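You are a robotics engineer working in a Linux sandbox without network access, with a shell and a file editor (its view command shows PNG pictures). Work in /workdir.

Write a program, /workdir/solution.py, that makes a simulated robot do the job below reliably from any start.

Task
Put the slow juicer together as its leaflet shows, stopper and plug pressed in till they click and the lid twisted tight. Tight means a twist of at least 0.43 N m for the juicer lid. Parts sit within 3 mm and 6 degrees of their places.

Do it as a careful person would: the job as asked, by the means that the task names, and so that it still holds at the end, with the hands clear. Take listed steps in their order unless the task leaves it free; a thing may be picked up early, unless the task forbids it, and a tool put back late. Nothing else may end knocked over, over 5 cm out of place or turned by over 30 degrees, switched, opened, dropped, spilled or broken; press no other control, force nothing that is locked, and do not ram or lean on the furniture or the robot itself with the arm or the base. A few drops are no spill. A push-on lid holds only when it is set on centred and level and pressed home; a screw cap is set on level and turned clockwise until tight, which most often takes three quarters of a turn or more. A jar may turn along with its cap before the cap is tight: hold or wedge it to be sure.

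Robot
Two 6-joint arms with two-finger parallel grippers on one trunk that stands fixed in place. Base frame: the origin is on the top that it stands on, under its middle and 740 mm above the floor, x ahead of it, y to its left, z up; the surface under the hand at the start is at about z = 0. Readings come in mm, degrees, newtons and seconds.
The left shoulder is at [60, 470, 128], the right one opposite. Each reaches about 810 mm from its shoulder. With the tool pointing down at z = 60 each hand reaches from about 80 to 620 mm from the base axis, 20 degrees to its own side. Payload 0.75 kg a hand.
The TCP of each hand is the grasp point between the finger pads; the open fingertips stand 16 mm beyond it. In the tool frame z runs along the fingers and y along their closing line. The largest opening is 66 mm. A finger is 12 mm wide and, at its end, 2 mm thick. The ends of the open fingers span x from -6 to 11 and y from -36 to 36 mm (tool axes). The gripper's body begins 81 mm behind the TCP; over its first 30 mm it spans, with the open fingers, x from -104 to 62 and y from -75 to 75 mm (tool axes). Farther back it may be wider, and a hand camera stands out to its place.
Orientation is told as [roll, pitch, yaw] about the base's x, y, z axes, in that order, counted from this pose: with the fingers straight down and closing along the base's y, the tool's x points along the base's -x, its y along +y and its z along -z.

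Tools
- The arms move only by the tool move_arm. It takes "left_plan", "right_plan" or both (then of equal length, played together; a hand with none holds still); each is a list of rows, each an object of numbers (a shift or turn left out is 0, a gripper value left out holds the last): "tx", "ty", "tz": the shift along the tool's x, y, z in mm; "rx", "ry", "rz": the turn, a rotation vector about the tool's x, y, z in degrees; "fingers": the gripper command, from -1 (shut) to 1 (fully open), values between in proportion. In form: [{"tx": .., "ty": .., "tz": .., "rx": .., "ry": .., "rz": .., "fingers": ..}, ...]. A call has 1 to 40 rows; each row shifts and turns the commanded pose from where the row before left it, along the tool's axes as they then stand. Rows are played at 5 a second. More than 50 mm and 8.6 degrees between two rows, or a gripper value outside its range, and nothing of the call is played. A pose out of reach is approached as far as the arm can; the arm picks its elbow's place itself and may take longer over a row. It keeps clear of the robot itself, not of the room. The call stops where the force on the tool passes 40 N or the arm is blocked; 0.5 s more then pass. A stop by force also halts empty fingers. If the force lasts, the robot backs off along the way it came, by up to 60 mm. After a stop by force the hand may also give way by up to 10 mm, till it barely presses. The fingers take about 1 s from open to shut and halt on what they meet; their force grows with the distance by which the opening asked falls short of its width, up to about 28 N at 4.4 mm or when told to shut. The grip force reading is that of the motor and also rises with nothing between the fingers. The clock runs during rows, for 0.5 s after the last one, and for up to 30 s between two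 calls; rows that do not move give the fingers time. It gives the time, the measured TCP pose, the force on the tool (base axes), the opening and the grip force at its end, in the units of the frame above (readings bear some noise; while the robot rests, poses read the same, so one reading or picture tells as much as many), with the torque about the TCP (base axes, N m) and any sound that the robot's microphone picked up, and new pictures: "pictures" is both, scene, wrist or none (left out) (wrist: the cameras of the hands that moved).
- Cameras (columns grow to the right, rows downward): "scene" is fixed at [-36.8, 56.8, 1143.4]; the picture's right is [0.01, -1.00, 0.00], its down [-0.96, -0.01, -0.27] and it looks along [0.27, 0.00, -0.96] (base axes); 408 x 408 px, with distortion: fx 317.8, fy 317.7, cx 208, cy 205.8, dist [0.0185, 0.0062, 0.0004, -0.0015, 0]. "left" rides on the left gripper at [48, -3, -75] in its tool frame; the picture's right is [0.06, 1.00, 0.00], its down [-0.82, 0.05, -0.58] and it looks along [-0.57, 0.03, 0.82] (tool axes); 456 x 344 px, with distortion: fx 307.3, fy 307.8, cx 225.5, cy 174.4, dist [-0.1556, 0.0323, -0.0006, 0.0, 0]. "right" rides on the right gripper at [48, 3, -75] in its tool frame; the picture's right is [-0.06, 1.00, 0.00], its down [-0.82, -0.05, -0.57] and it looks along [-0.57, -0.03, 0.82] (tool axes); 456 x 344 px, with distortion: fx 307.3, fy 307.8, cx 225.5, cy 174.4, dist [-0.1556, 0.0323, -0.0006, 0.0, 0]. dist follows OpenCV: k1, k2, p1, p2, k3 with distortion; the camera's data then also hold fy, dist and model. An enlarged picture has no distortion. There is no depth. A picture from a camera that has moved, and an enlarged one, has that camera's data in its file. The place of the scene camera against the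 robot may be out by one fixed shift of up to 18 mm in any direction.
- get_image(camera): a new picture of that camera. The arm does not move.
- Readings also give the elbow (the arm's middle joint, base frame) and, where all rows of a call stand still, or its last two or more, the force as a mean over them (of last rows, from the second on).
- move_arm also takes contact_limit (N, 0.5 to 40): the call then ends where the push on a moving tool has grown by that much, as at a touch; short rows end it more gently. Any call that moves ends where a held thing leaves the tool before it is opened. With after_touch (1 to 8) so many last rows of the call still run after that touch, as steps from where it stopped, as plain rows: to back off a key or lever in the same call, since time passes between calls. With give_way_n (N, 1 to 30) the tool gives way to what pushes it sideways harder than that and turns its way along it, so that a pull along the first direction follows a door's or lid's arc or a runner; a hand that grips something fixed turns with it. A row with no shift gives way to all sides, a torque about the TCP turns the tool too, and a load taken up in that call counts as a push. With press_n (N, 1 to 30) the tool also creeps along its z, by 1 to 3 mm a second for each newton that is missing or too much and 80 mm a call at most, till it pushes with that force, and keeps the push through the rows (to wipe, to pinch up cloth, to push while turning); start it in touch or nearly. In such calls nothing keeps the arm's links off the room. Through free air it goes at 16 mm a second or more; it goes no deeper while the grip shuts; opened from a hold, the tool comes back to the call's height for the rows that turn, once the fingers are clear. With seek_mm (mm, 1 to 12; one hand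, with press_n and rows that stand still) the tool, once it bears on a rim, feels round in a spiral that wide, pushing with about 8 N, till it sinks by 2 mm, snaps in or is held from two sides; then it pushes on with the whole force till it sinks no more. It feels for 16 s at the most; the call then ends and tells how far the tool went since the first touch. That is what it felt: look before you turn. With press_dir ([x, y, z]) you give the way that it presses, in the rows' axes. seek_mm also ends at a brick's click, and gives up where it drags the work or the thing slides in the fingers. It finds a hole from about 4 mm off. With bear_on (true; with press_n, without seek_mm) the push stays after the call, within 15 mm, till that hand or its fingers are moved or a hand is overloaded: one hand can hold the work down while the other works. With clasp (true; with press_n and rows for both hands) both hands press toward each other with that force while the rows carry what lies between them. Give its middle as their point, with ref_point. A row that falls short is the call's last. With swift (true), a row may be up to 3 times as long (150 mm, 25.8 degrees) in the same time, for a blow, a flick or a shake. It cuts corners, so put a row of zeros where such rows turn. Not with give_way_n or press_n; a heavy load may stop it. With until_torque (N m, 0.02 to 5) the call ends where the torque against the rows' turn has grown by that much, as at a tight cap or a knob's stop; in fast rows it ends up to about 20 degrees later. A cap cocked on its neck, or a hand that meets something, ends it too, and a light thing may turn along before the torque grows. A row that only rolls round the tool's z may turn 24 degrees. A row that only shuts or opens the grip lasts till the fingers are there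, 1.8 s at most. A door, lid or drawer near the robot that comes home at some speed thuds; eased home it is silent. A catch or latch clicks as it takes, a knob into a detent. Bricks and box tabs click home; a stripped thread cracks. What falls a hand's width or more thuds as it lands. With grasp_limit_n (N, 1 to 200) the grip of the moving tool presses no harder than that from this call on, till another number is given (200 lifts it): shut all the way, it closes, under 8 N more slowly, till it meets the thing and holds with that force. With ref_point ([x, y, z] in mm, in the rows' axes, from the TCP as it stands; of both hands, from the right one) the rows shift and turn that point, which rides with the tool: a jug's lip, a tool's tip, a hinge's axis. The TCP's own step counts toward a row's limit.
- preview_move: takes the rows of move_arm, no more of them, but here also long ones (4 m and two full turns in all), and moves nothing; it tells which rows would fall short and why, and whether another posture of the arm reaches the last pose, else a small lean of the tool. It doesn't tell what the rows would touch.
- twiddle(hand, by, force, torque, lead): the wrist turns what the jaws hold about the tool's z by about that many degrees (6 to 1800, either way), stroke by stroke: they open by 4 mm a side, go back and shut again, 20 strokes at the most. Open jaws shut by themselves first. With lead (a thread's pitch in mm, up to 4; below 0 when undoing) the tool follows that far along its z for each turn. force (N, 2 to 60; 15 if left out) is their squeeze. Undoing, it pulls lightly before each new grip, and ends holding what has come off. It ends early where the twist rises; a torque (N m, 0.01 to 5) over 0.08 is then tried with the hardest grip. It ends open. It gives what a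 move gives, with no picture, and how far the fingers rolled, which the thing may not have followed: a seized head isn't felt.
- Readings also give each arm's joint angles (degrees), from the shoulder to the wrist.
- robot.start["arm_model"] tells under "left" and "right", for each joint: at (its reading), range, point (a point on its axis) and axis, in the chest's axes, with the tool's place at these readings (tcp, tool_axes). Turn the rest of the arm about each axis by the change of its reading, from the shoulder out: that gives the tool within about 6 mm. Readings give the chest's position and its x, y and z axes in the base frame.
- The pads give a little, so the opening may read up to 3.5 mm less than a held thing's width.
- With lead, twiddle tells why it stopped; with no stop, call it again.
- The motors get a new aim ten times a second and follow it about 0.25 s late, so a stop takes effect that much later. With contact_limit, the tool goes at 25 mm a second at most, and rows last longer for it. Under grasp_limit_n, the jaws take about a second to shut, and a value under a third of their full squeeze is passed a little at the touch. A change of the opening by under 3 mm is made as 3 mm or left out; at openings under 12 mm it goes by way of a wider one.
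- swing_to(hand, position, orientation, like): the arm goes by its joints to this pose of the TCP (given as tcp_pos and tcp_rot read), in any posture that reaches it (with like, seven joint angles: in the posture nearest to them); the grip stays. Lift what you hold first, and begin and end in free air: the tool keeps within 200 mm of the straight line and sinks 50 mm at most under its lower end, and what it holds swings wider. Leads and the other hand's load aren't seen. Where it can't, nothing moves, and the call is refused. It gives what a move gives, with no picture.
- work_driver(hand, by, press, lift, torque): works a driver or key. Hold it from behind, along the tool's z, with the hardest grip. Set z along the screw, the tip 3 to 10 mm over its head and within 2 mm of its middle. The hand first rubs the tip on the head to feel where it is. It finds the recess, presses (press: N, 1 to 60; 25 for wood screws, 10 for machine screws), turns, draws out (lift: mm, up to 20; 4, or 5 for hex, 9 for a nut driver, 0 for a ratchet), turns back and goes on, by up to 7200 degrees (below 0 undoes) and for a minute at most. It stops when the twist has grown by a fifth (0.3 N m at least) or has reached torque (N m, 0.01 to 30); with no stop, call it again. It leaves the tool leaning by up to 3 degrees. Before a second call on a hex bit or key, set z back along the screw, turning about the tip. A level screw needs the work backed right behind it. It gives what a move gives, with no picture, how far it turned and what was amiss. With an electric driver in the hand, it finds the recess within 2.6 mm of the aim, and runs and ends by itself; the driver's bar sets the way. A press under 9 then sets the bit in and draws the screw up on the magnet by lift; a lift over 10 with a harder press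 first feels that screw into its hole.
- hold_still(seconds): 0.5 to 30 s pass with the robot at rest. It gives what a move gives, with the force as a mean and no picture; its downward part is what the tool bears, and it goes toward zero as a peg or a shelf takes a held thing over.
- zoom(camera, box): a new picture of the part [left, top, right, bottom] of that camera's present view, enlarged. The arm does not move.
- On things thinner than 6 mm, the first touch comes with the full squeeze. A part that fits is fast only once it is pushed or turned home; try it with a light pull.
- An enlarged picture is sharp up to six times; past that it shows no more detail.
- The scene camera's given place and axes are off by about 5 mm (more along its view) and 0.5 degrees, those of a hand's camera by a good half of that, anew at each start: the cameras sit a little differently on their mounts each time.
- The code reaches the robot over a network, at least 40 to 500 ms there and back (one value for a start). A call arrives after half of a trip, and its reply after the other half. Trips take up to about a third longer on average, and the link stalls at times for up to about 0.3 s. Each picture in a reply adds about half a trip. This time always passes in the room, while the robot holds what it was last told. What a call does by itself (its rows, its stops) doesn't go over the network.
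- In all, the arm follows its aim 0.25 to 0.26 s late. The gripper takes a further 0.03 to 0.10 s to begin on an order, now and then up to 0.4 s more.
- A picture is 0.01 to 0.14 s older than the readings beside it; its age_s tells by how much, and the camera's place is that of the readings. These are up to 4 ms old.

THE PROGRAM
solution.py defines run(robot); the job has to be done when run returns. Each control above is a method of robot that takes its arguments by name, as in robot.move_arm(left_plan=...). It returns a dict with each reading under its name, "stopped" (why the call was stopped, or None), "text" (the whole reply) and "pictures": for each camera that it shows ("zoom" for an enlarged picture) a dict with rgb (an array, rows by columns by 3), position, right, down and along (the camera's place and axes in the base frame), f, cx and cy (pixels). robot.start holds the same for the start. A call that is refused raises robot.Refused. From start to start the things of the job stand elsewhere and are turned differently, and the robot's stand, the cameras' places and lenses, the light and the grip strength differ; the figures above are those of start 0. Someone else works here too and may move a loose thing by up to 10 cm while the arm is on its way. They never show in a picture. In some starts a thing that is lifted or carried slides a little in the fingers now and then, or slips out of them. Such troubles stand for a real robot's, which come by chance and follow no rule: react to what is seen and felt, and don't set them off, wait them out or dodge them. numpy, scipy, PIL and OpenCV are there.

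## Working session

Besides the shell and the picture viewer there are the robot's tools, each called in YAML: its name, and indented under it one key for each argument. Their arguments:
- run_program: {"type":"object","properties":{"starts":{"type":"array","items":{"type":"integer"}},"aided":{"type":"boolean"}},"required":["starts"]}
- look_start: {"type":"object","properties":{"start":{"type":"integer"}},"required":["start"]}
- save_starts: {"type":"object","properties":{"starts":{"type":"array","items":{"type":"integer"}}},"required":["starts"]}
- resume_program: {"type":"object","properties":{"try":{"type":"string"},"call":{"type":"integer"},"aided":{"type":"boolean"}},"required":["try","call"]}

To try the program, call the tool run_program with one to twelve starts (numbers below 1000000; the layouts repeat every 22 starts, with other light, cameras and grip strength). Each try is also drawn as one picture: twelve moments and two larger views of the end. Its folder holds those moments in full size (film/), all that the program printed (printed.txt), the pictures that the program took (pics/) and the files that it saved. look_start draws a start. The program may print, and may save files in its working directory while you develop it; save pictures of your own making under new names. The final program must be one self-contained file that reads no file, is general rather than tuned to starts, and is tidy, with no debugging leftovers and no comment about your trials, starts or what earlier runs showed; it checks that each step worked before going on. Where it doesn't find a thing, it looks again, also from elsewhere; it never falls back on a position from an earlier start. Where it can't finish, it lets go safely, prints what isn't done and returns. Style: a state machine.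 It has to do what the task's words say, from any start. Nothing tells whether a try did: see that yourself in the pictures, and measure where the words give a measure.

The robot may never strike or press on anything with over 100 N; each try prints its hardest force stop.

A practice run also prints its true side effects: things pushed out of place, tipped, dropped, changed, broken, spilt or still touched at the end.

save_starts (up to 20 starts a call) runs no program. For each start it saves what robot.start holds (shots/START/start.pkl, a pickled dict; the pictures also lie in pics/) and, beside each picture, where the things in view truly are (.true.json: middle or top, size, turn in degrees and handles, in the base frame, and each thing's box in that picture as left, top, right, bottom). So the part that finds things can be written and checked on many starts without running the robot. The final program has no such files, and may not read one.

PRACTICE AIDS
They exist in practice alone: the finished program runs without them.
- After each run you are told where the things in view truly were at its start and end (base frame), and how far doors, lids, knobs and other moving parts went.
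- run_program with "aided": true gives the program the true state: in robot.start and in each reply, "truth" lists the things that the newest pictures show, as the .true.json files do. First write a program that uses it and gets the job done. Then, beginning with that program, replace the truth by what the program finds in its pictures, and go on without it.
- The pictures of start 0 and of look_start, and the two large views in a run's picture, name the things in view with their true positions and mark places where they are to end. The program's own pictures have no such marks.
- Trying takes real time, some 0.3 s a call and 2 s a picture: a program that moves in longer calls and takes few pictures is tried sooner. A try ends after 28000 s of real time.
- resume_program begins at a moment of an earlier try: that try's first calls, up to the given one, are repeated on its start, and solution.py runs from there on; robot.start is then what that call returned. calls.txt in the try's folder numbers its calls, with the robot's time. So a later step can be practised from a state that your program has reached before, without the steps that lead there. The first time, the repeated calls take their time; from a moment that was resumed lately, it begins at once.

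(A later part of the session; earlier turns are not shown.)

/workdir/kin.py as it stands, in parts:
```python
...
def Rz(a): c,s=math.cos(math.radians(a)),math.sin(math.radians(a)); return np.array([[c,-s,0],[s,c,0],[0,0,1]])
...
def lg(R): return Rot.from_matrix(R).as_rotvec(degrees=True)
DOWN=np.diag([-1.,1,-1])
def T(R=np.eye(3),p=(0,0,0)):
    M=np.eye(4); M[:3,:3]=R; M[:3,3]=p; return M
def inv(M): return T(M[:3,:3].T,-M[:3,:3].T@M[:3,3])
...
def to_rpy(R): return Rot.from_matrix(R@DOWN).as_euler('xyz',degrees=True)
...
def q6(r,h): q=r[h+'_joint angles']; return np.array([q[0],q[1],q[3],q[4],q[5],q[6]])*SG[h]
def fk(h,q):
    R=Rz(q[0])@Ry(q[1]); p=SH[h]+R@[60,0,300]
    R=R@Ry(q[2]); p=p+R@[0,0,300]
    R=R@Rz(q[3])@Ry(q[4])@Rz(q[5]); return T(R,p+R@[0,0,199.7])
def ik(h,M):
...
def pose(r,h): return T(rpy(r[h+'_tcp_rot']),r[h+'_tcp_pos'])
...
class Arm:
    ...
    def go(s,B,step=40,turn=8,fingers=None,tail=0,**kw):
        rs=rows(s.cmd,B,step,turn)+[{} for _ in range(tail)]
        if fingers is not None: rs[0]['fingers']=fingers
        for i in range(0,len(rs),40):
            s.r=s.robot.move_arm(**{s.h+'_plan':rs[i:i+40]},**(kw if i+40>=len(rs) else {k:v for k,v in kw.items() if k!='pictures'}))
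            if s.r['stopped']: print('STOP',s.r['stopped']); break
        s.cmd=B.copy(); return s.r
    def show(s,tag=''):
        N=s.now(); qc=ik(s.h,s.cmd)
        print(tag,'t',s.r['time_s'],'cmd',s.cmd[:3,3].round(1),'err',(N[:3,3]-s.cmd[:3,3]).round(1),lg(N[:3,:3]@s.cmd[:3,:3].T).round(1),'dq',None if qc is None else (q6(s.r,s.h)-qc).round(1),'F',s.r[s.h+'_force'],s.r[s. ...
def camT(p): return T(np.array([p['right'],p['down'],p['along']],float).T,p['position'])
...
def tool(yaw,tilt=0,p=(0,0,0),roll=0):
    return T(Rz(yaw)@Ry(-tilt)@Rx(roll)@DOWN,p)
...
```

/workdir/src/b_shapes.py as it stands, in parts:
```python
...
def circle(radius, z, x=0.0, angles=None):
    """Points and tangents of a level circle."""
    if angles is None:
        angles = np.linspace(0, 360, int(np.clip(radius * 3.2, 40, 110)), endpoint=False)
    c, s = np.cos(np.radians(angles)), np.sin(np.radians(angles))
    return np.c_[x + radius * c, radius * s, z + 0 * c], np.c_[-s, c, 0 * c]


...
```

run_program:
  starts: [0,1,2]

```text
start 0: the program ran to its end; ended at 168 s after 134 calls; force stops 0; side effects: none; picture: runs/008_start0/film.png
truly, at the start (base frame, mm): juicer base middle [320.0, -70.0, 69.0], turned -90.0 degrees; juice cup middle [201.0, -329.0, 35.0], turned 66.0 degrees; pulp cup middle [373.0, -517.0, 35.0], turned -116.0 degrees; foam sieve middle [182.0, 53.0, 12.0], turned 157.0 degrees; juicer drum middle [475.0, 190.0, 25.0], turned -90.0 degrees; shaft seal middle [165.0, -175.0, 5.0], turned 178.0 degrees; wiper cage middle [381.0, -342.0, 28.0], turned -76.0 degrees; juice strainer middle [469.0, -19.0, 33.0], turned -74.0 degrees; juicer auger middle [530.0, -404.0, 35.0], turned 69.0 degrees; feed hopper middle [469.0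, -199.0, 18.0], turned -90.0 degrees; food pusher middle [142.0, -114.0, 40.0], turned 36.0 degrees; drip stopper middle [136.0, 168.0, 11.0], turned 76.0 degrees; pulp plug middle [163.0, -227.0, 11.0], turned 69.0 degrees; juicer lid middle [327.0, 261.0, 46.0], turned -6.0 degrees; puzzle slider middle [325.0, 480.0, 14.0], turned -90.0 degrees; locking bone middle [235.0, 480.0, 11.0], turned -90.0 degrees
truly, at the end (base frame, mm): juicer base middle [320.0, -70.0, 69.0], turned -90.0 degrees; juice cup middle [201.0, -329.0, 35.0], turned 66.0 degrees; pulp cup middle [373.0, -517.0, 35.0], turned -116.0 degrees; foam sieve middle [182.0, 53.0, 12.0], turned 157.0 degrees; juicer drum middle [475.0, 190.0, 25.0], turned -90.0 degrees; shaft seal middle [165.0, -175.0, 5.0], turned 178.0 degrees; wiper cage middle [381.0, -342.0, 28.0], turned -76.0 degrees; juice strainer middle [469.0, -19.0, 33.0], turned -74.0 degrees; juicer auger middle [530.0, -404.0, 35.0], turned 69.0 degrees; feed hopper middle [469.0, -199.0, 18.0], turned -90.0 degrees; food pusher middle [142.0, -114.0, 40.0], turned 36.0 degrees; drip stopper middle [136.0, 168.0, 11.0], turned 76.0 degrees; pulp plug middle [163.0, -227.0, 11.0], turned 69.0 degrees; juicer lid middle [327.0, 261.0, 46.0], turned -6.0 degrees; puzzle slider middle [325.0, 480.0, 14.0], turned -90.0 degrees; locking bone middle [235.0, 480.0, 11.0], turned -90.0 degrees
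no 540
no 600
no 540
no 600

start 1: the program ran to its end; ended at 170 s after 134 calls; force stops 0; side effects: none; picture: runs/008_start1/film.png
truly, at the start (base frame, mm): juicer base middle [320.0, -70.0, 69.0], turned -90.0 degrees; juice cup middle [257.0, -351.0, 35.0], turned -74.0 degrees; pulp cup middle [257.0, -463.0, 35.0], turned 127.0 degrees; foam sieve middle [186.0, -211.0, 12.0], turned -83.0 degrees; juicer drum middle [475.0, 190.0, 25.0], turned -90.0 degrees; shaft seal middle [49.0, 126.0, 5.0], turned -8.0 degrees; wiper cage middle [423.0, -332.0, 28.0], turned -77.0 degrees; juice strainer middle [585.0, -383.0, 33.0], turned 179.0 degrees; juicer auger middle [529.0, -491.0, 35.0], turned 78.0 degrees; feed hopper middle [465.0, -131.0, 18.0], turned -85.0 degrees; food pusher middle [172.0, 96.0, 40.0], turned -153.0 degrees; drip stopper middle [192.0, -138.0, 11.0], turned -83.0 degrees; pulp plug middle [80.0, -243.0, 11.0], turned 125.0 degrees; juicer lid middle [275.0, 244.0, 46.0], turned -86.0 degrees; puzzle slider middle [325.0, 480.0, 14.0], turned -90.0 degrees; puzzle wheel middle [445.0, 535.0, 11.0], turned -90.0 degrees
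truly, at the end (base frame, mm): juicer base middle [320.0, -70.0, 69.0], turned -90.0 degrees; juice cup middle [257.0, -351.0, 35.0], turned -74.0 degrees; pulp cup middle [257.0, -463.0, 35.0], turned 127.0 degrees; foam sieve middle [186.0, -211.0, 12.0], turned -83.0 degrees; juicer drum middle [475.0, 190.0, 25.0], turned -90.0 degrees; shaft seal middle [49.0, 126.0, 5.0], turned -8.0 degrees; wiper cage middle [423.0, -332.0, 28.0], turned -77.0 degrees; juice strainer middle [585.0, -383.0, 33.0], turned 179.0 degrees; juicer auger middle [529.0, -491.0, 35.0], turned 78.0 degrees; feed hopper middle [465.0, -131.0, 18.0], turned -85.0 degrees; food pusher middle [172.0, 96.0, 40.0], turned -153.0 degrees; drip stopper middle [192.0, -138.0, 11.0], turned -83.0 degrees; pulp plug middle [80.0, -243.0, 11.0], turned 125.0 degrees; juicer lid middle [275.0, 244.0, 46.0], turned -86.0 degrees; puzzle slider middle [325.0, 480.0, 14.0], turned -90.0 degrees; puzzle slider middle [325.0, 565.0, 14.0], turned -90.0 degrees
no 540
no 600
no 540
no 600

start 2: the program ran to its end; ended at 170 s after 134 calls; force stops 0; side effects: none; picture: runs/008_start2/film.png
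truly, at the start (base frame, mm): juicer base middle [370.0, -70.0, 69.0], turned -90.0 degrees; juice cup middle [185.0, -383.0, 35.0], turned 1.0 degrees; pulp cup middle [291.0, -330.0, 35.0], turned 14.0 degrees; foam sieve middle [221.0, -174.0, 12.0], turned -157.0 degrees; juicer drum middle [525.0, 190.0, 25.0], turned -90.0 degrees; shaft seal middle [518.0, -45.0, 5.0], turned -54.0 degrees; wiper cage middle [457.0, -325.0, 28.0], turned -94.0 degrees; juice strainer middle [636.0, -415.0, 33.0], turned 118.0 degrees; juicer auger middle [493.0, -447.0, 35.0], turned -176.0 degrees; feed hopper middle [525.0, -200.0, 18.0], turned -90.0 degrees; food pusher middle [104.0, 69.0, 40.0], turned -53.0 degrees; drip stopper middle [498.0, -106.0, 11.0], turned 148.0 degrees; pulp plug middle [237.0, -11.0, 11.0], turned -87.0 degrees; juicer lid middle [346.0, 214.0, 46.0], turned 169.0 degrees; locking bone middle [285.0, 480.0, 11.0], turned -90.0 degrees; puzzle slider middle [375.0, 480.0, 14.0], turned -90.0 degrees
truly, at the end (base frame, mm): juicer base middle [370.0, -70.0, 69.0], turned -90.0 degrees; juice cup middle [185.0, -383.0, 35.0], turned 1.0 degrees; pulp cup middle [291.0, -330.0, 35.0], turned 14.0 degrees; foam sieve middle [221.0, -174.0, 12.0], turned -157.0 degrees; juicer drum middle [525.0, 190.0, 25.0], turned -90.0 degrees; shaft seal middle [518.0, -45.0, 5.0], turned -54.0 degrees; wiper cage middle [457.0, -325.0, 28.0], turned -94.0 degrees; juice strainer middle [636.0, -415.0, 33.0], turned 118.0 degrees; juicer auger middle [493.0, -447.0, 35.0], turned -176.0 degrees; feed hopper middle [525.0, -200.0, 18.0], turned -90.0 degrees; food pusher middle [104.0, 69.0, 40.0], turned -53.0 degrees; drip stopper middle [498.0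, -106.0, 11.0], turned 148.0 degrees; pulp plug middle [237.0, -11.0, 11.0], turned -87.0 degrees; juicer lid middle [346.0, 214.0, 46.0], turned 169.0 degrees; locking bone middle [285.0, 480.0, 11.0], turned -90.0 degrees; puzzle slider middle [375.0, 480.0, 14.0], turned -90.0 degrees
no 540
no 600
no 540
no 600
```

```bash
cd /workdir; python -c "
import pickle,numpy as np
np.set_printoptions(suppress=True,precision=2,linewidth=220)
for s in range(3):
    o=pickle.load(open(f'runs/008_start{s}/fr.pkl','rb'))
    for i in range(0,len(o),4):
        g=o[i:i+4]; L=[x[1]-x[5] for x in g]; sg=g[0][2]
        print(s,g[0][0][0],g[0][1][[1,2,4]].round(0),'mid',(L[2]+L[3])/2,'band slow',(L[2]-L[3])/2*sg,'fast',(L[0]-L[1])/2*sg,'creep %.2f'%max(abs(x[4]-x[5]).max() for x in g))
"
```

```text
0 l [-40. 124.  97.] mid [ 0.7   0.11 -0.35 -0.5   0.14  0.49] band slow [0.13 0.78 0.42 0.2  0.34 0.2 ] fast [0.2  0.69 0.37 0.19 0.19 0.22] creep 0.09
0 l [-21. 111.  90.] mid [ 0.41 -0.54 -0.   -0.45 -0.01  0.46] band slow [ 0.04  0.7   0.26  0.15  0.01 -0.01] fast [ 0.    0.82  0.3   0.29  0.18 -0.1 ] creep 0.13
0 l [-2. 92. 90.] mid [ 0.38 -0.68 -0.26 -0.59  0.13  0.33] band slow [ 0.15  1.06  0.4   0.19  0.24 -0.1 ] fast [0.04 0.78 0.23 0.15 0.09 0.09] creep 0.13
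0 l [19. 65. 97.] mid [ 0.3  -1.01 -0.08 -0.55 -0.11  0.13] band slow [0.12 1.24 0.43 0.25 0.19 0.16] fast [0.19 1.33 0.63 0.05 0.4  0.3 ] creep 0.11
0 l [  8.  55. 108.] mid [ 0.51 -0.91  0.1  -0.71 -0.19  0.24] band slow [ 0.07  0.97  0.25  0.22  0.18 -0.01] fast [0.2  1.09 0.38 0.07 0.14 0.22] creep 0.13
0 r [-40. 124.  97.] mid [-0.16  0.23 -0.25  0.2   0.22 -0.19] band slow [-0.03  0.48  0.34  0.1   0.16  0.13] fast [0.11 0.53 0.42 0.05 0.29 0.07] creep 0.12
0 r [-21. 111.  90.] mid [-0.17 -0.26 -0.07  0.25 -0.02 -0.23] band slow [-0.03  0.61  0.42  0.25  0.25  0.02] fast [0.09 0.64 0.26 0.2  0.03 0.09] creep 0.29
0 r [-2. 92. 90.] mid [ 0.07 -0.62  0.16 -0.05 -0.14  0.22] band slow [0.1  0.96 0.61 0.15 0.45 0.05] fast [ 0.    0.99  0.49  0.25  0.15 -0.1 ] creep 0.09
0 r [19. 65. 97.] mid [-0.01 -1.19  0.52  0.   -0.48 -0.01] band slow [ 0.07  0.99  0.3   0.2   0.06 -0.  ] fast [0.02 0.94 0.38 0.2  0.19 0.05] creep 0.17
0 r [  8.  55. 108.] mid [-0.14 -0.61  0.08  0.38 -0.12  0.03] band slow [ 0.07  1.01  0.62  0.17  0.36 -0.02] fast [0.14 1.1  0.71 0.17 0.36 0.29] creep 0.09
1 l [-40. 124.  97.] mid [ 0.96  0.34 -0.35 -0.61  0.3   0.79] band slow [0.23 0.66 0.41 0.09 0.44 0.24] fast [0.3  0.54 0.29 0.04 0.29 0.61] creep 0.11
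1 l [-21. 111.  90.] mid [ 0.74 -0.18 -0.25 -0.7   0.28  0.7 ] band slow [-0.01  0.68  0.34  0.29  0.31  0.14] fast [0.26 0.78 0.37 0.15 0.24 0.27] creep 0.10
1 l [-2. 92. 90.] mid [ 0.44 -0.34 -0.26 -0.7   0.2   0.49] band slow [0.09 0.87 0.22 0.09 0.15 0.04] fast [0.07 0.93 0.45 0.05 0.37 0.12] creep 0.12
1 l [19. 65. 97.] mid [ 0.24 -0.85 -0.09 -0.45 -0.01  0.18] band slow [ 0.06  0.84 -0.12  0.05 -0.01  0.17] fast [0.14 1.02 0.18 0.15 0.1  0.31] creep 0.08
1 l [  8.  55. 108.] mid [ 0.69 -0.68 -0.   -0.79 -0.17  0.39] band slow [0.02 0.99 0.31 0.26 0.27 0.05] fast [-0.02  1.1   0.44  0.2   0.34  0.04] creep 0.11
1 r [-40. 124.  97.] mid [-0.79  0.18 -0.2   0.61  0.11 -0.63] band slow [-0.21  0.59  0.48  0.31  0.28 -0.18] fast [0.01 0.63 0.41 0.11 0.23 0.02] creep 0.18
1 r [-21. 111.  90.] mid [-0.55 -0.05 -0.29  0.6   0.29 -0.45] band slow [0.03 0.75 0.46 0.1  0.16 0.03] fast [0.06 0.72 0.52 0.1  0.3  0.11] creep 0.12
1 r [-2. 92. 90.] mid [-0.3  -0.59 -0.19  0.59  0.22 -0.26] band slow [0.17 0.99 0.64 0.11 0.51 0.21] fast [0.03 0.96 0.35 0.   0.1  0.13] creep 0.20
1 r [19. 65. 97.] mid [-0.3  -0.64 -0.35  0.75  0.19 -0.06] band slow [0.15 1.15 0.51 0.16 0.37 0.22] fast [0.11 1.01 0.34 0.06 0.33 0.06] creep 0.10
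1 r [  8.  55. 108.] mid [-0.46 -0.45 -0.29  0.67  0.14 -0.05] band slow [0.1  1.17 0.81 0.21 0.54 0.05] fast [0.2  1.06 0.65 0.01 0.34 0.3 ] creep 0.17
2 l [-40. 124.  97.] mid [ 0.06  0.12 -0.2  -0.45  0.04  0.01] band slow [-0.04  0.62  0.43 -0.05  0.27 -0.04] fast [-0.03  0.76  0.39  0.1   0.13  0.08] creep 0.08
2 l [-21. 111.  90.] mid [ 0.49 -0.26 -0.24 -0.65 -0.01  0.44] band slow [0.24 0.95 0.6  0.05 0.25 0.3 ] fast [0.27 0.78 0.4  0.1  0.12 0.27] creep 0.20
2 l [-2. 92. 90.] mid [ 0.19 -0.76  0.15 -0.35 -0.3   0.24] band slow [0.17 1.02 0.38 0.15 0.16 0.12] fast [0.21 0.97 0.36 0.1  0.29 0.12] creep 0.26
2 l [19. 65. 97.] mid [ 0.21 -1.1  -0.02 -0.4  -0.08  0.31] band slow [0.07 1.18 0.56 0.2  0.38 0.04] fast [ 0.06  0.73 -0.24  0.21 -0.12  0.33] creep 0.12
2 l [  8.  55. 108.] mid [ 0.43 -0.98  0.33 -0.59 -0.35  0.19] band slow [-0.01  0.95  0.47  0.34  0.42 -0.05] fast [0.03 0.8  0.28 0.14 0.32 0.13] creep 0.19
2 r [-40. 124.  97.] mid [-0.65 -0.   -0.16  0.6   0.01 -0.63] band slow [0.03 0.5  0.38 0.1  0.13 0.09] fast [0.34 0.77 0.5  0.06 0.14 0.39] creep 0.10
2 r [-21. 111.  90.] mid [-0.48 -0.4  -0.25  0.49  0.1  -0.73] band slow [-0.21  0.7   0.34  0.31  0.18 -0.17] fast [-0.04  0.74  0.38  0.05 -0.01 -0.04] creep 0.14
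2 r [-2. 92. 90.] mid [-0.1  -0.8  -0.07  0.7  -0.03 -0.  ] band slow [0.17 0.76 0.46 0.1  0.4  0.16] fast [0.13 0.97 0.59 0.11 0.32 0.13] creep 0.15
2 r [19. 65. 97.] mid [-0.22 -1.04 -0.03  0.65 -0.23 -0.14] band slow [0.07 0.99 0.32 0.06 0.13 0.18] fast [0.02 0.95 0.14 0.26 0.08 0.1 ] creep 0.10
2 r [  8.  55. 108.] mid [-0.39 -0.93  0.15  0.79 -0.12 -0.1 ] band slow [0.11 0.77 0.12 0.08 0.06 0.18] fast [0.04 0.91 0.25 0.15 0.09 0.13] creep 0.14
```

```bash
cd /workdir; cat > solution.py <<'EOF'
import sys; sys.path.insert(0,'/workdir')
from kin import *
np.set_printoptions(suppress=True,precision=2,linewidth=200)
def run(robot):
    out=[]
    h='right'; M=tool(50,0,[320,-90,200])
    A=Arm(robot,h); home=T(DOWN,[300,-470,300]); A.go(home); U=M.copy(); U[2,3]+=40; A.go(U)
    r=robot.swing_to(hand=h,position=[float(v) for v in M[:3,3]],orientation=[float(v) for v in to_rpy(M[:3,:3])]); A.r=r; A.cmd=M.copy(); A.show('swing')
    q=ik(h,M); sg=np.array([1,2,-1.5,1,1,1])
    print(r['text']); 
    for k in list(np.arange(0,1.6,.05))+list(np.arange(1.6,0,-.05)):
        r=A.go(fk(h,q+k*sg)); out.append((k*sg,ik(h,pose(r,h))-q))
    for i in range(8):
        A.go(fk(h,q-2*sg)); r=A.go(fk(h,q+i*.05),step=10); out.append((sg*0+i*.05,ik(h,pose(r,h))-q))
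    for i in range(8):
        A.go(fk(h,q-2*sg)); r=A.go(fk(h,q),step=10); out.append((sg*0,ik(h,pose(r,h))-q))
    for i in range(4):
        r=robot.hold_still(seconds=1); out.append((sg*0,ik(h,pose(r,h))-q))
    pickle.dump(out,open('fr.pkl','wb'))
EOF
```

```text
(no output)
```

run_program:
  starts: [0]

```text
start 0: the program ran to its end; ended at 95 s after 103 calls; force stops 0; side effects: none; picture: runs/009_start0/film.png
truly, at the start (base frame, mm): juicer base middle [320.0, -70.0, 69.0], turned -90.0 degrees; juice cup middle [201.0, -329.0, 35.0], turned 66.0 degrees; pulp cup middle [373.0, -517.0, 35.0], turned -116.0 degrees; foam sieve middle [182.0, 53.0, 12.0], turned 157.0 degrees; juicer drum middle [475.0, 190.0, 25.0], turned -90.0 degrees; shaft seal middle [165.0, -175.0, 5.0], turned 178.0 degrees; wiper cage middle [381.0, -342.0, 28.0], turned -76.0 degrees; juice strainer middle [469.0, -19.0, 33.0], turned -74.0 degrees; juicer auger middle [530.0, -404.0, 35.0], turned 69.0 degrees; feed hopper middle [469.0, -199.0, 18.0], turned -90.0 degrees; food pusher middle [142.0, -114.0, 40.0], turned 36.0 degrees; drip stopper middle [136.0, 168.0, 11.0], turned 76.0 degrees; pulp plug middle [163.0, -227.0, 11.0], turned 69.0 degrees; juicer lid middle [327.0, 261.0, 46.0], turned -6.0 degrees; puzzle slider middle [325.0, 480.0, 14.0], turned -90.0 degrees; locking bone middle [235.0, 480.0, 11.0], turned -90.0 degrees
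truly, at the end (base frame, mm): juicer base middle [320.0, -70.0, 69.0], turned -90.0 degrees; juice cup middle [201.0, -329.0, 35.0], turned 66.0 degrees; pulp cup middle [373.0, -517.0, 35.0], turned -116.0 degrees; foam sieve middle [182.0, 53.0, 12.0], turned 157.0 degrees; juicer drum middle [475.0, 190.0, 25.0], turned -90.0 degrees; shaft seal middle [165.0, -175.0, 5.0], turned 178.0 degrees; wiper cage middle [381.0, -342.0, 28.0], turned -76.0 degrees; juice strainer middle [469.0, -19.0, 33.0], turned -74.0 degrees; juicer auger middle [530.0, -404.0, 35.0], turned 69.0 degrees; feed hopper middle [469.0, -199.0, 18.0], turned -90.0 degrees; food pusher middle [142.0, -114.0, 40.0], turned 36.0 degrees; drip stopper middle [136.0, 168.0, 11.0], turned 76.0 degrees; pulp plug middle [163.0, -227.0, 11.0], turned 69.0 degrees; juicer lid middle [327.0, 261.0, 46.0], turned -6.0 degrees; puzzle slider middle [325.0, 480.0, 14.0], turned -90.0 degrees; locking bone middle [235.0, 480.0, 11.0], turned -90.0 degrees
swing t 5.2 cmd [320. -90. 200.] err [  0.1   1.8 -12.4] [-1.4  1.   0.1] dq [ 0.1  1.8 -0.4  0.1  0.3 -0.1] F [7.5, 12.0, 4.7] [-0.32, 0.12, -0.02] 66.0
time_s: 5.2
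left_tcp_pos: [300.1, 469.7, 326.8]
left_tcp_rot: [0.1, 0.3, 0.0]
left_force: [-0.2, -0.1, -1.3]
left_wrist_torque: [0.03, -0.15, 0.01]
left_opening: 66.0
left_finger_force: 0.1
left_joint angles: [0.2, -19.3, 0.0, 90.7, -0.1, 108.9, 0.1]
left_elbow: [17.0, 470.0, 431.1]
right_tcp_pos: [320.1, -88.2, 187.6]
right_tcp_rot: [-0.1, 1.7, 50.1]
right_force: [7.5, 12.0, 4.7]
right_wrist_torque: [-0.32, 0.12, -0.02]
right_opening: 66.0
right_finger_force: 0.1
right_joint angles: [55.7, 22.2, 0.0, 67.1, 0.1, 92.5, 5.5]
right_elbow: [155.0, -331.1, 382.8]
chest position: [-0.0, -0.0, 127.9]
chest axes: [[1.0, 0.0, 0.0], [0.0, 1.0, 0.0], [0.0, 0.0, 1.0]]
```

```bash
cd /workdir; python -c "
import pickle,numpy as np,cv2
np.set_printoptions(suppress=True,precision=2,linewidth=220)
o=pickle.load(open(f'runs/009_start0/fr.pkl','rb'))
C=np.array([x[0] for x in o]);Q=np.array([x[1] for x in o])
im=np.full((600,1200,3),255,np.uint8)
for j in range(6):
    ox,oy=400*(j%3)+30,300*(j//3)+250; s=1/[1,2,-1.5,1,1,1][j]
    for A,col in ((C,(0,0,255)),(Q,(0,0,0))):
        y=A[:64,j]*s-(0 if A is C else Q[0,j]*s*(j==1))
        P=np.c_[ox+np.arange(64)*5.5,oy-y*120].astype(np.int32); cv2.polylines(im,[P],False,col,1)
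        for p in P: cv2.circle(im,tuple(map(int,p)),2,col,-1)
cv2.imwrite('tmp/a.png',im); print((C-Q)[64:])
"
```

```text
[[ 0.03  0.07 -1.53  0.02  0.65  0.23]
 [ 0.19  0.05 -1.26 -0.04  0.46  0.19]
 [ 0.26 -0.25 -0.82 -0.    0.27  0.26]
 [ 0.13 -0.11 -1.07  0.32  0.3   0.13]
 [ 0.23  0.16 -1.39  0.07  0.54  0.23]
 [ 0.16  0.05 -1.04  0.1   0.25  0.16]
 [ 0.09  0.04 -1.22  0.22  0.29  0.09]
 [ 0.25 -0.25 -0.93  0.04  0.15  0.14]
 [ 0.21 -0.06 -1.11  0.13  0.46  0.31]
 [ 0.17 -0.05 -1.24  0.12  0.48  0.27]
 [ 0.21 -0.16 -1.14  0.03  0.49  0.31]
 [ 0.22 -0.43 -0.72  0.02  0.25  0.32]
 [ 0.07  0.02 -1.33  0.33  0.58  0.18]
 [ 0.2  -0.14 -0.94  0.23  0.35  0.31]
 [ 0.03  0.03 -1.33  0.43  0.56  0.24]
 [ 0.25 -0.11 -1.16  0.13  0.45  0.36]
 [ 0.14 -0.33 -0.81  0.11  0.23  0.24]
 [ 0.12 -0.39 -0.68  0.11  0.16  0.22]
 [ 0.1  -0.35 -0.73  0.13  0.26  0.3 ]
 [ 0.1  -0.38 -0.7   0.13  0.26  0.31]]
```

View /workdir/tmp/a.png

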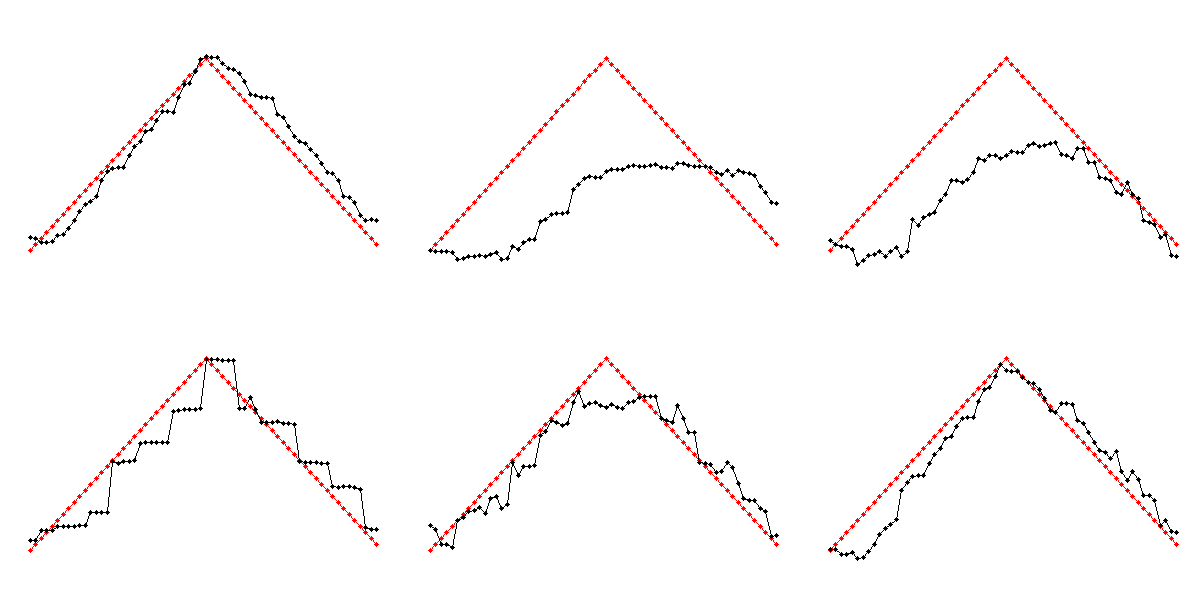

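```bash
cd /workdir; cat > solution.py <<'EOF'
import sys; sys.path.insert(0,'/workdir')
from kin import *
np.set_printoptions(suppress=True,precision=2,linewidth=200)
def run(robot):
    out=[]
    h='right'; M=tool(50,0,[320,-90,200])
    A=Arm(robot,h); home=T(DOWN,[300,-470,300]); A.go(home); U=M.copy(); U[2,3]+=40; A.go(U)
    r=robot.swing_to(hand=h,position=[float(v) for v in M[:3,3]],orientation=[float(v) for v in to_rpy(M[:3,:3])]); A.r=r; A.cmd=M.copy(); A.show('swing')
    q=ik(h,M); sg=np.array([1,2,-1.5,1,1,1])
    for k in list(np.arange(0,1.6,.05))+list(np.arange(1.6,0,-.05)):
        r=A.go(fk(h,q+k*sg),pictures='wrist'); r['pictures'][h].pop('rgb'); out.append((q,k*sg,r))
    pickle.dump(out,open('fr.pkl','wb'))
EOF
```

```text
(no output)
```

run_program:
  starts: [0]

```text
start 0: the program ran to its end; ended at 58 s after 67 calls; force stops 0; side effects: none; picture: runs/010_start0/film.png
truly, at the start (base frame, mm): juicer base middle [320.0, -70.0, 69.0], turned -90.0 degrees; juice cup middle [201.0, -329.0, 35.0], turned 66.0 degrees; pulp cup middle [373.0, -517.0, 35.0], turned -116.0 degrees; foam sieve middle [182.0, 53.0, 12.0], turned 157.0 degrees; juicer drum middle [475.0, 190.0, 25.0], turned -90.0 degrees; shaft seal middle [165.0, -175.0, 5.0], turned 178.0 degrees; wiper cage middle [381.0, -342.0, 28.0], turned -76.0 degrees; juice strainer middle [469.0, -19.0, 33.0], turned -74.0 degrees; juicer auger middle [530.0, -404.0, 35.0], turned 69.0 degrees; feed hopper middle [469.0, -199.0, 18.0], turned -90.0 degrees; food pusher middle [142.0, -114.0, 40.0], turned 36.0 degrees; drip stopper middle [136.0, 168.0, 11.0], turned 76.0 degrees; pulp plug middle [163.0, -227.0, 11.0], turned 69.0 degrees; juicer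 lid middle [327.0, 261.0, 46.0], turned -6.0 degrees; puzzle slider middle [325.0, 480.0, 14.0], turned -90.0 degrees; locking bone middle [235.0, 480.0, 11.0], turned -90.0 degrees
truly, at the end (base frame, mm): juicer base middle [320.0, -70.0, 69.0], turned -90.0 degrees; juice cup middle [201.0, -329.0, 35.0], turned 66.0 degrees; pulp cup middle [373.0, -517.0, 35.0], turned -116.0 degrees; foam sieve middle [182.0, 53.0, 12.0], turned 157.0 degrees; juicer drum middle [475.0, 190.0, 25.0], turned -90.0 degrees; shaft seal middle [165.0, -175.0, 5.0], turned 178.0 degrees; wiper cage middle [381.0, -342.0, 28.0], turned -76.0 degrees; juice strainer middle [469.0, -19.0, 33.0], turned -74.0 degrees; juicer auger middle [530.0, -404.0, 35.0], turned 69.0 degrees; feed hopper middle [469.0, -199.0, 18.0], turned -90.0 degrees; food pusher middle [142.0, -114.0, 40.0], turned 36.0 degrees; drip stopper middle [136.0, 168.0, 11.0], turned 76.0 degrees; pulp plug middle [163.0, -227.0, 11.0], turned 69.0 degrees; juicer lid middle [327.0, 261.0, 46.0], turned -6.0 degrees; juicer leaflet middle [634.0, -70.0, 133.0], turned -90.0 degrees; puzzle slider middle [325.0, 480.0, 14.0], turned -90.0 degrees
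swing t 5.2 cmd [320. -90. 200.] err [  0.1   1.8 -12.4] [-1.4  1.   0.1] dq [ 0.1  1.8 -0.4  0.1  0.3 -0.1] F [7.5, 12.0, 4.7] [-0.32, 0.12, -0.02] 66.0
```

```bash
cd /workdir; python -c "
from kin import *
np.set_printoptions(suppress=True,precision=2,linewidth=220)
o=pickle.load(open(f'runs/010_start0/fr.pkl','rb')); h='right'
print({k:v for k,v in o[5][2].items() if k!='text' and not k.startswith('left')})
q=o[0][0]; C=np.array([x[1] for x in o]); R=[x[2] for x in o]
mounts=[inv(pose(r,h))@camT(r['pictures'][h]) for r in R]; m=np.mean(mounts,0); u,_,v=np.linalg.svd(m[:3,:3]); m[:3,:3]=u@v
print('mount sd',np.std([np.r_[(inv(m)@M)[:3,3],lg((inv(m)@M)[:3,:3])] for M in mounts],0))
E=np.array([np.r_[pose(r,h)[:3,3]-fk(h,q6(r,h))[:3,3],lg(pose(r,h)[:3,:3]@fk(h,q6(r,h))[:3,:3].T)] for r in R]); print('pose-fk',E.mean(0),E.std(0))
E=np.array([np.r_[(camT(r['pictures'][h])@inv(m))[:3,3]-fk(h,q6(r,h))[:3,3],lg((camT(r['pictures'][h])@inv(m))[:3,:3]@fk(h,q6(r,h))[:3,:3].T)] for r in R]); print('cam-fk',E.mean(0),E.std(0))
Q=np.array([ik(h,pose(r,h))-q for r in R]); J=np.array([q6(r,h)-q for r in R]); K=np.array([ik(h,camT(r['pictures'][h])@inv(m))-q for r in R])
im=np.full((600,1200,3),255,np.uint8)
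for j in range(6):
    ox,oy=400*(j%3)+30,300*(j//3)+250; s=1/[1,2,-1.5,1,1,1][j]
    for A,col in ((C,(0,0,255)),(Q,(0,0,0)),(J,(255,0,0)),(K,(0,180,0))):
        y=A[:64,j]*s
        P=np.c_[ox+np.arange(64)*5.5,oy-y*120].astype(np.int32); cv2.polylines(im,[P],False,col,1)
cv2.imwrite('tmp/a.png',im)
"
```

```text
{'stopped': None, 'time_s': 10.1, 'right_tcp_pos': [318.6, -88.8, 186.5], 'right_tcp_rot': [0.0, 2.0, 50.2], 'right_force': [-4.0, -6.8, -3.9], 'right_wrist_torque': [0.06, -0.17, 0.02], 'right_opening': 66.0, 'right_finger_force': 0.2, 'right_joint angles': [55.7, 22.1, 0.0, 67.4, 0.2, 92.6, 5.5], 'right_elbow': [154.9, -330.8, 384.1], "right joints allow a turn about the tool's z of": [170.0, -180.0], 'chest position': [-0.0, -0.0, 127.9], 'chest axes': [[1.0, 0.0, 0.0], [0.0, 1.0, 0.0], [0.0, 0.0, 1.0]], 'pictures': {'right': {'position': array([ 288.3, -120.9,  263.3]), 'right': array([-0.73,  0.69, -0.  ]), 'down': array([0.57, 0.61, 0.55]), 'along': array([ 0.38,  0.4 , -0.84]), 'f': 307.3, 'cx': 225.5, 'cy': 174.4, 'fy': 307.8, 'dist': array([-0.16,  0.03, -0.  ,  0.  ,  0.  ]), 'model': 'radial', 'age_s': 0.043}}}
mount sd [0.16 0.19 0.14 0.03 0.03 0.03]
pose-fk [-0.18 -0.27  0.2   0.04 -0.03 -0.06] [0.26 0.25 0.27 0.05 0.04 0.05]
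cam-fk [-0.17 -0.28  0.2   0.04 -0.03 -0.06] [0.21 0.23 0.28 0.05 0.03 0.04]
```

View /workdir/tmp/a.png

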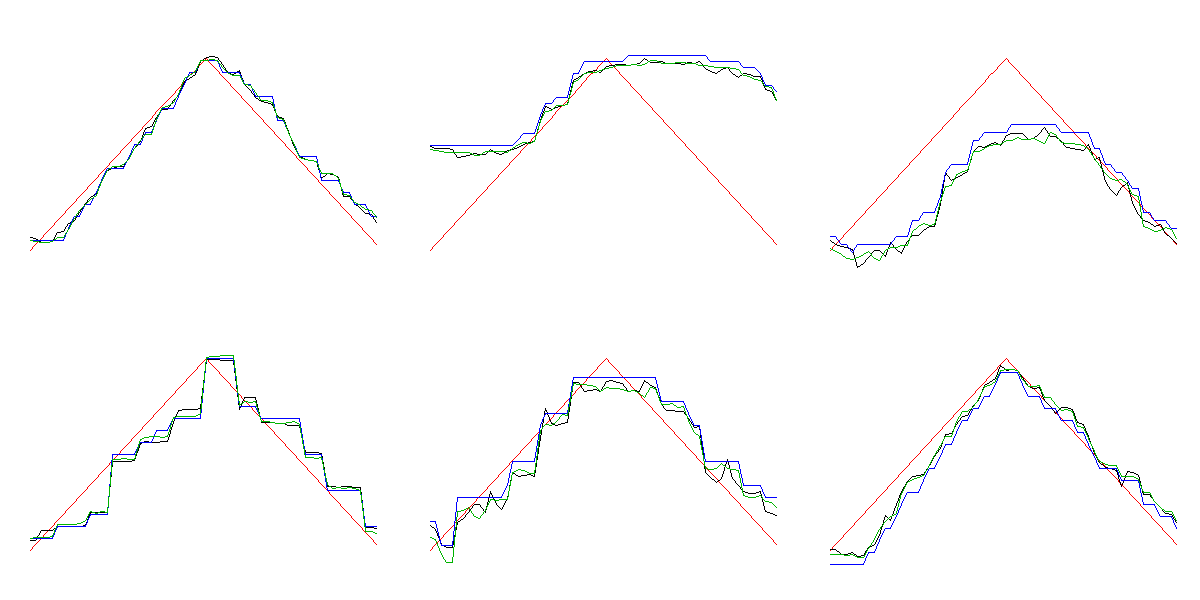

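```bash
cd /workdir; python -c "
from kin import *
np.set_printoptions(suppress=True,precision=2,linewidth=220)
o=pickle.load(open(f'runs/009_start0/fr.pkl','rb')); h='right'
q=ik(h,tool(50,0,[320,-90,200])); A=Rz(q[0]).T
for c,d in o[64:]: print(A@(fk(h,q+d)[:3,3]-fk(h,q+c)[:3,3]))
print()
for s in range(2):
  o=pickle.load(open(f'runs/008_start{s}/fr.pkl','rb'))
  for i in range(0,len(o),4):
    g=o[i:i+4]; h=g[0][0]; q=g[0][1]; A=Rz(q[0]).T
    print(h,q[[1,2]],*[A@(fk(h,x[5])[:3,3]-fk(h,q)[:3,3]) for x in (g[0],g[2],g[1],g[3])])
"
```

```text
[-2.94 -0.31 -7.4 ]
[-2.68 -1.39 -6.14]
[-1.49 -2.06 -6.28]
[-2.41 -2.13 -6.42]
[-3.02 -2.1  -5.96]
[-2.69 -1.67 -5.  ]
[-3.19 -1.45 -6.04]
[-2.35 -2.13 -6.79]
[-2.05 -2.13 -6.3 ]
[-2.42 -1.78 -6.9 ]
[-1.92 -1.8  -7.2 ]
[-1.06 -1.82 -7.2 ]
[-2.48 -1.69 -6.8 ]
[-1.75 -2.41 -6.  ]
[-2.56 -1.75 -6.7 ]
[-2.19 -2.47 -6.9 ]
[-1.51 -1.52 -6.9 ]
[-1.26 -1.35 -6.7 ]
[-1.09 -1.23 -6.6 ]
[-0.96 -1.26 -6.7 ]

left [-40.26 123.75] [-2.   -1.77 -0.3 ] [-2.14 -1.06 -1.7 ] [1.32 0.57 0.  ] [ 0.68  0.92 -1.4 ]
left [-20.72 110.74] [-2.16 -1.06 -0.1 ] [-1.17 -0.92 -0.7 ] [ 1.59  0.99 -4.1 ] [ 3.    0.42 -4.1 ]
left [-1.9  91.93] [-1.25 -1.27 -1.5 ] [-1.68 -1.84 -1.1 ] [ 2.35  0.21 -8.7 ] [ 3.06  1.34 -9.9 ]
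left [18.52 64.52] [-1.48 -2.62 -1.2 ] [-1.55 -2.26 -0.9 ] [  3.82   0.71 -15.6 ] [  3.68   1.41 -15.9 ]
left [ 7.71 54.6 ] [-1.19 -2.55 -0.7 ] [-0.41 -2.47 -0.4 ] [  7.22   0.64 -12.2 ] [  6.52  -0.07 -11.6 ]
right [-40.26 123.75] [-1.58 -0.78 -1.7 ] [-1.65 -0.57 -1.2 ] [ 0.76  0.14 -0.1 ] [ 0.9  0.  -0.2]
right [-20.72 110.74] [-1.81 -0.42 -0.3 ] [-1.52 -0.85 -1.  ] [ 2.08  1.77 -3.1 ] [ 1.8   0.64 -2.  ]
right [-1.9  91.93] [-2.39 -0.42  0.7 ] [-1.11 -1.41 -0.3 ] [ 3.41  1.41 -6.3 ] [ 3.41  0.85 -5.7 ]
right [18.52 64.52] [-0.63 -0.92 -2.2 ] [-0.49 -1.2  -0.4 ] [  3.4    0.85 -13.1 ] [  4.17   1.34 -13.  ]
right [ 7.71 54.6 ] [-1.05 -2.12  0.1 ] [-1.33 -1.41  0.1 ] [ 6.73  0.99 -8.4 ] [ 5.53  0.78 -8.  ]
left [-40.26 123.75] [-0.52 -0.99 -1.4 ] [-1.37 -1.27 -1.3 ] [ 1.04  0.85 -1.2 ] [ 0.26  0.49 -0.5 ]
left [-20.72 110.74] [-2.87 -1.48  1.2 ] [-0.89 -1.77 -0.9 ] [ 0.81  1.77 -1.7 ] [ 1.73  0.14 -3.3 ]
left [-1.9  91.93] [-1.25 -0.85 -0.  ] [-1.4  -1.13  0.7 ] [ 2.56  0.28 -6.7 ] [ 2.07  0.64 -7.6 ]
left [18.52 64.52] [ 0.43 -1.27  1.1 ] [ 0.   -0.99  0.1 ] [  4.17   2.05 -13.2 ] [  2.19   0.35 -14.4 ]
left [ 7.71 54.6 ] [-2.54 -2.05  0.5 ] [-1.26 -3.18  0.6 ] [  4.82  -1.06 -10.7 ] [  5.46  -1.27 -10.4 ]
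right [-40.26 123.75] [-3.13 -0.49 -2.4 ] [-1.93 -0.57 -1.5 ] [-0.16  0.35 -1.4 ] [0.97 0.49 0.4 ]
right [-20.72 110.74] [-2.16 -0.49 -1.  ] [-2.3  -0.21 -0.9 ] [ 1.94  0.78 -1.9 ] [ 2.44  0.85 -2.6 ]
right [-1.9  91.93] [-2.32 -0.07 -0.2 ] [-1.04 -1.63 -1.9 ] [ 2.78  0.35 -8.2 ] [ 3.34  1.2  -7.3 ]
right [18.52 64.52] [-0.85  0.42  0.8 ] [-1.41 -1.98 -0.5 ] [  2.27   2.55 -11.6 ] [  2.83   1.56 -13.2 ]
right [ 7.71 54.6 ] [-2.11  0.21 -0.8 ] [-1.76 -0.42 -0.3 ] [ 5.38  3.18 -9.3 ] [ 5.6  2.4 -8.9]
```

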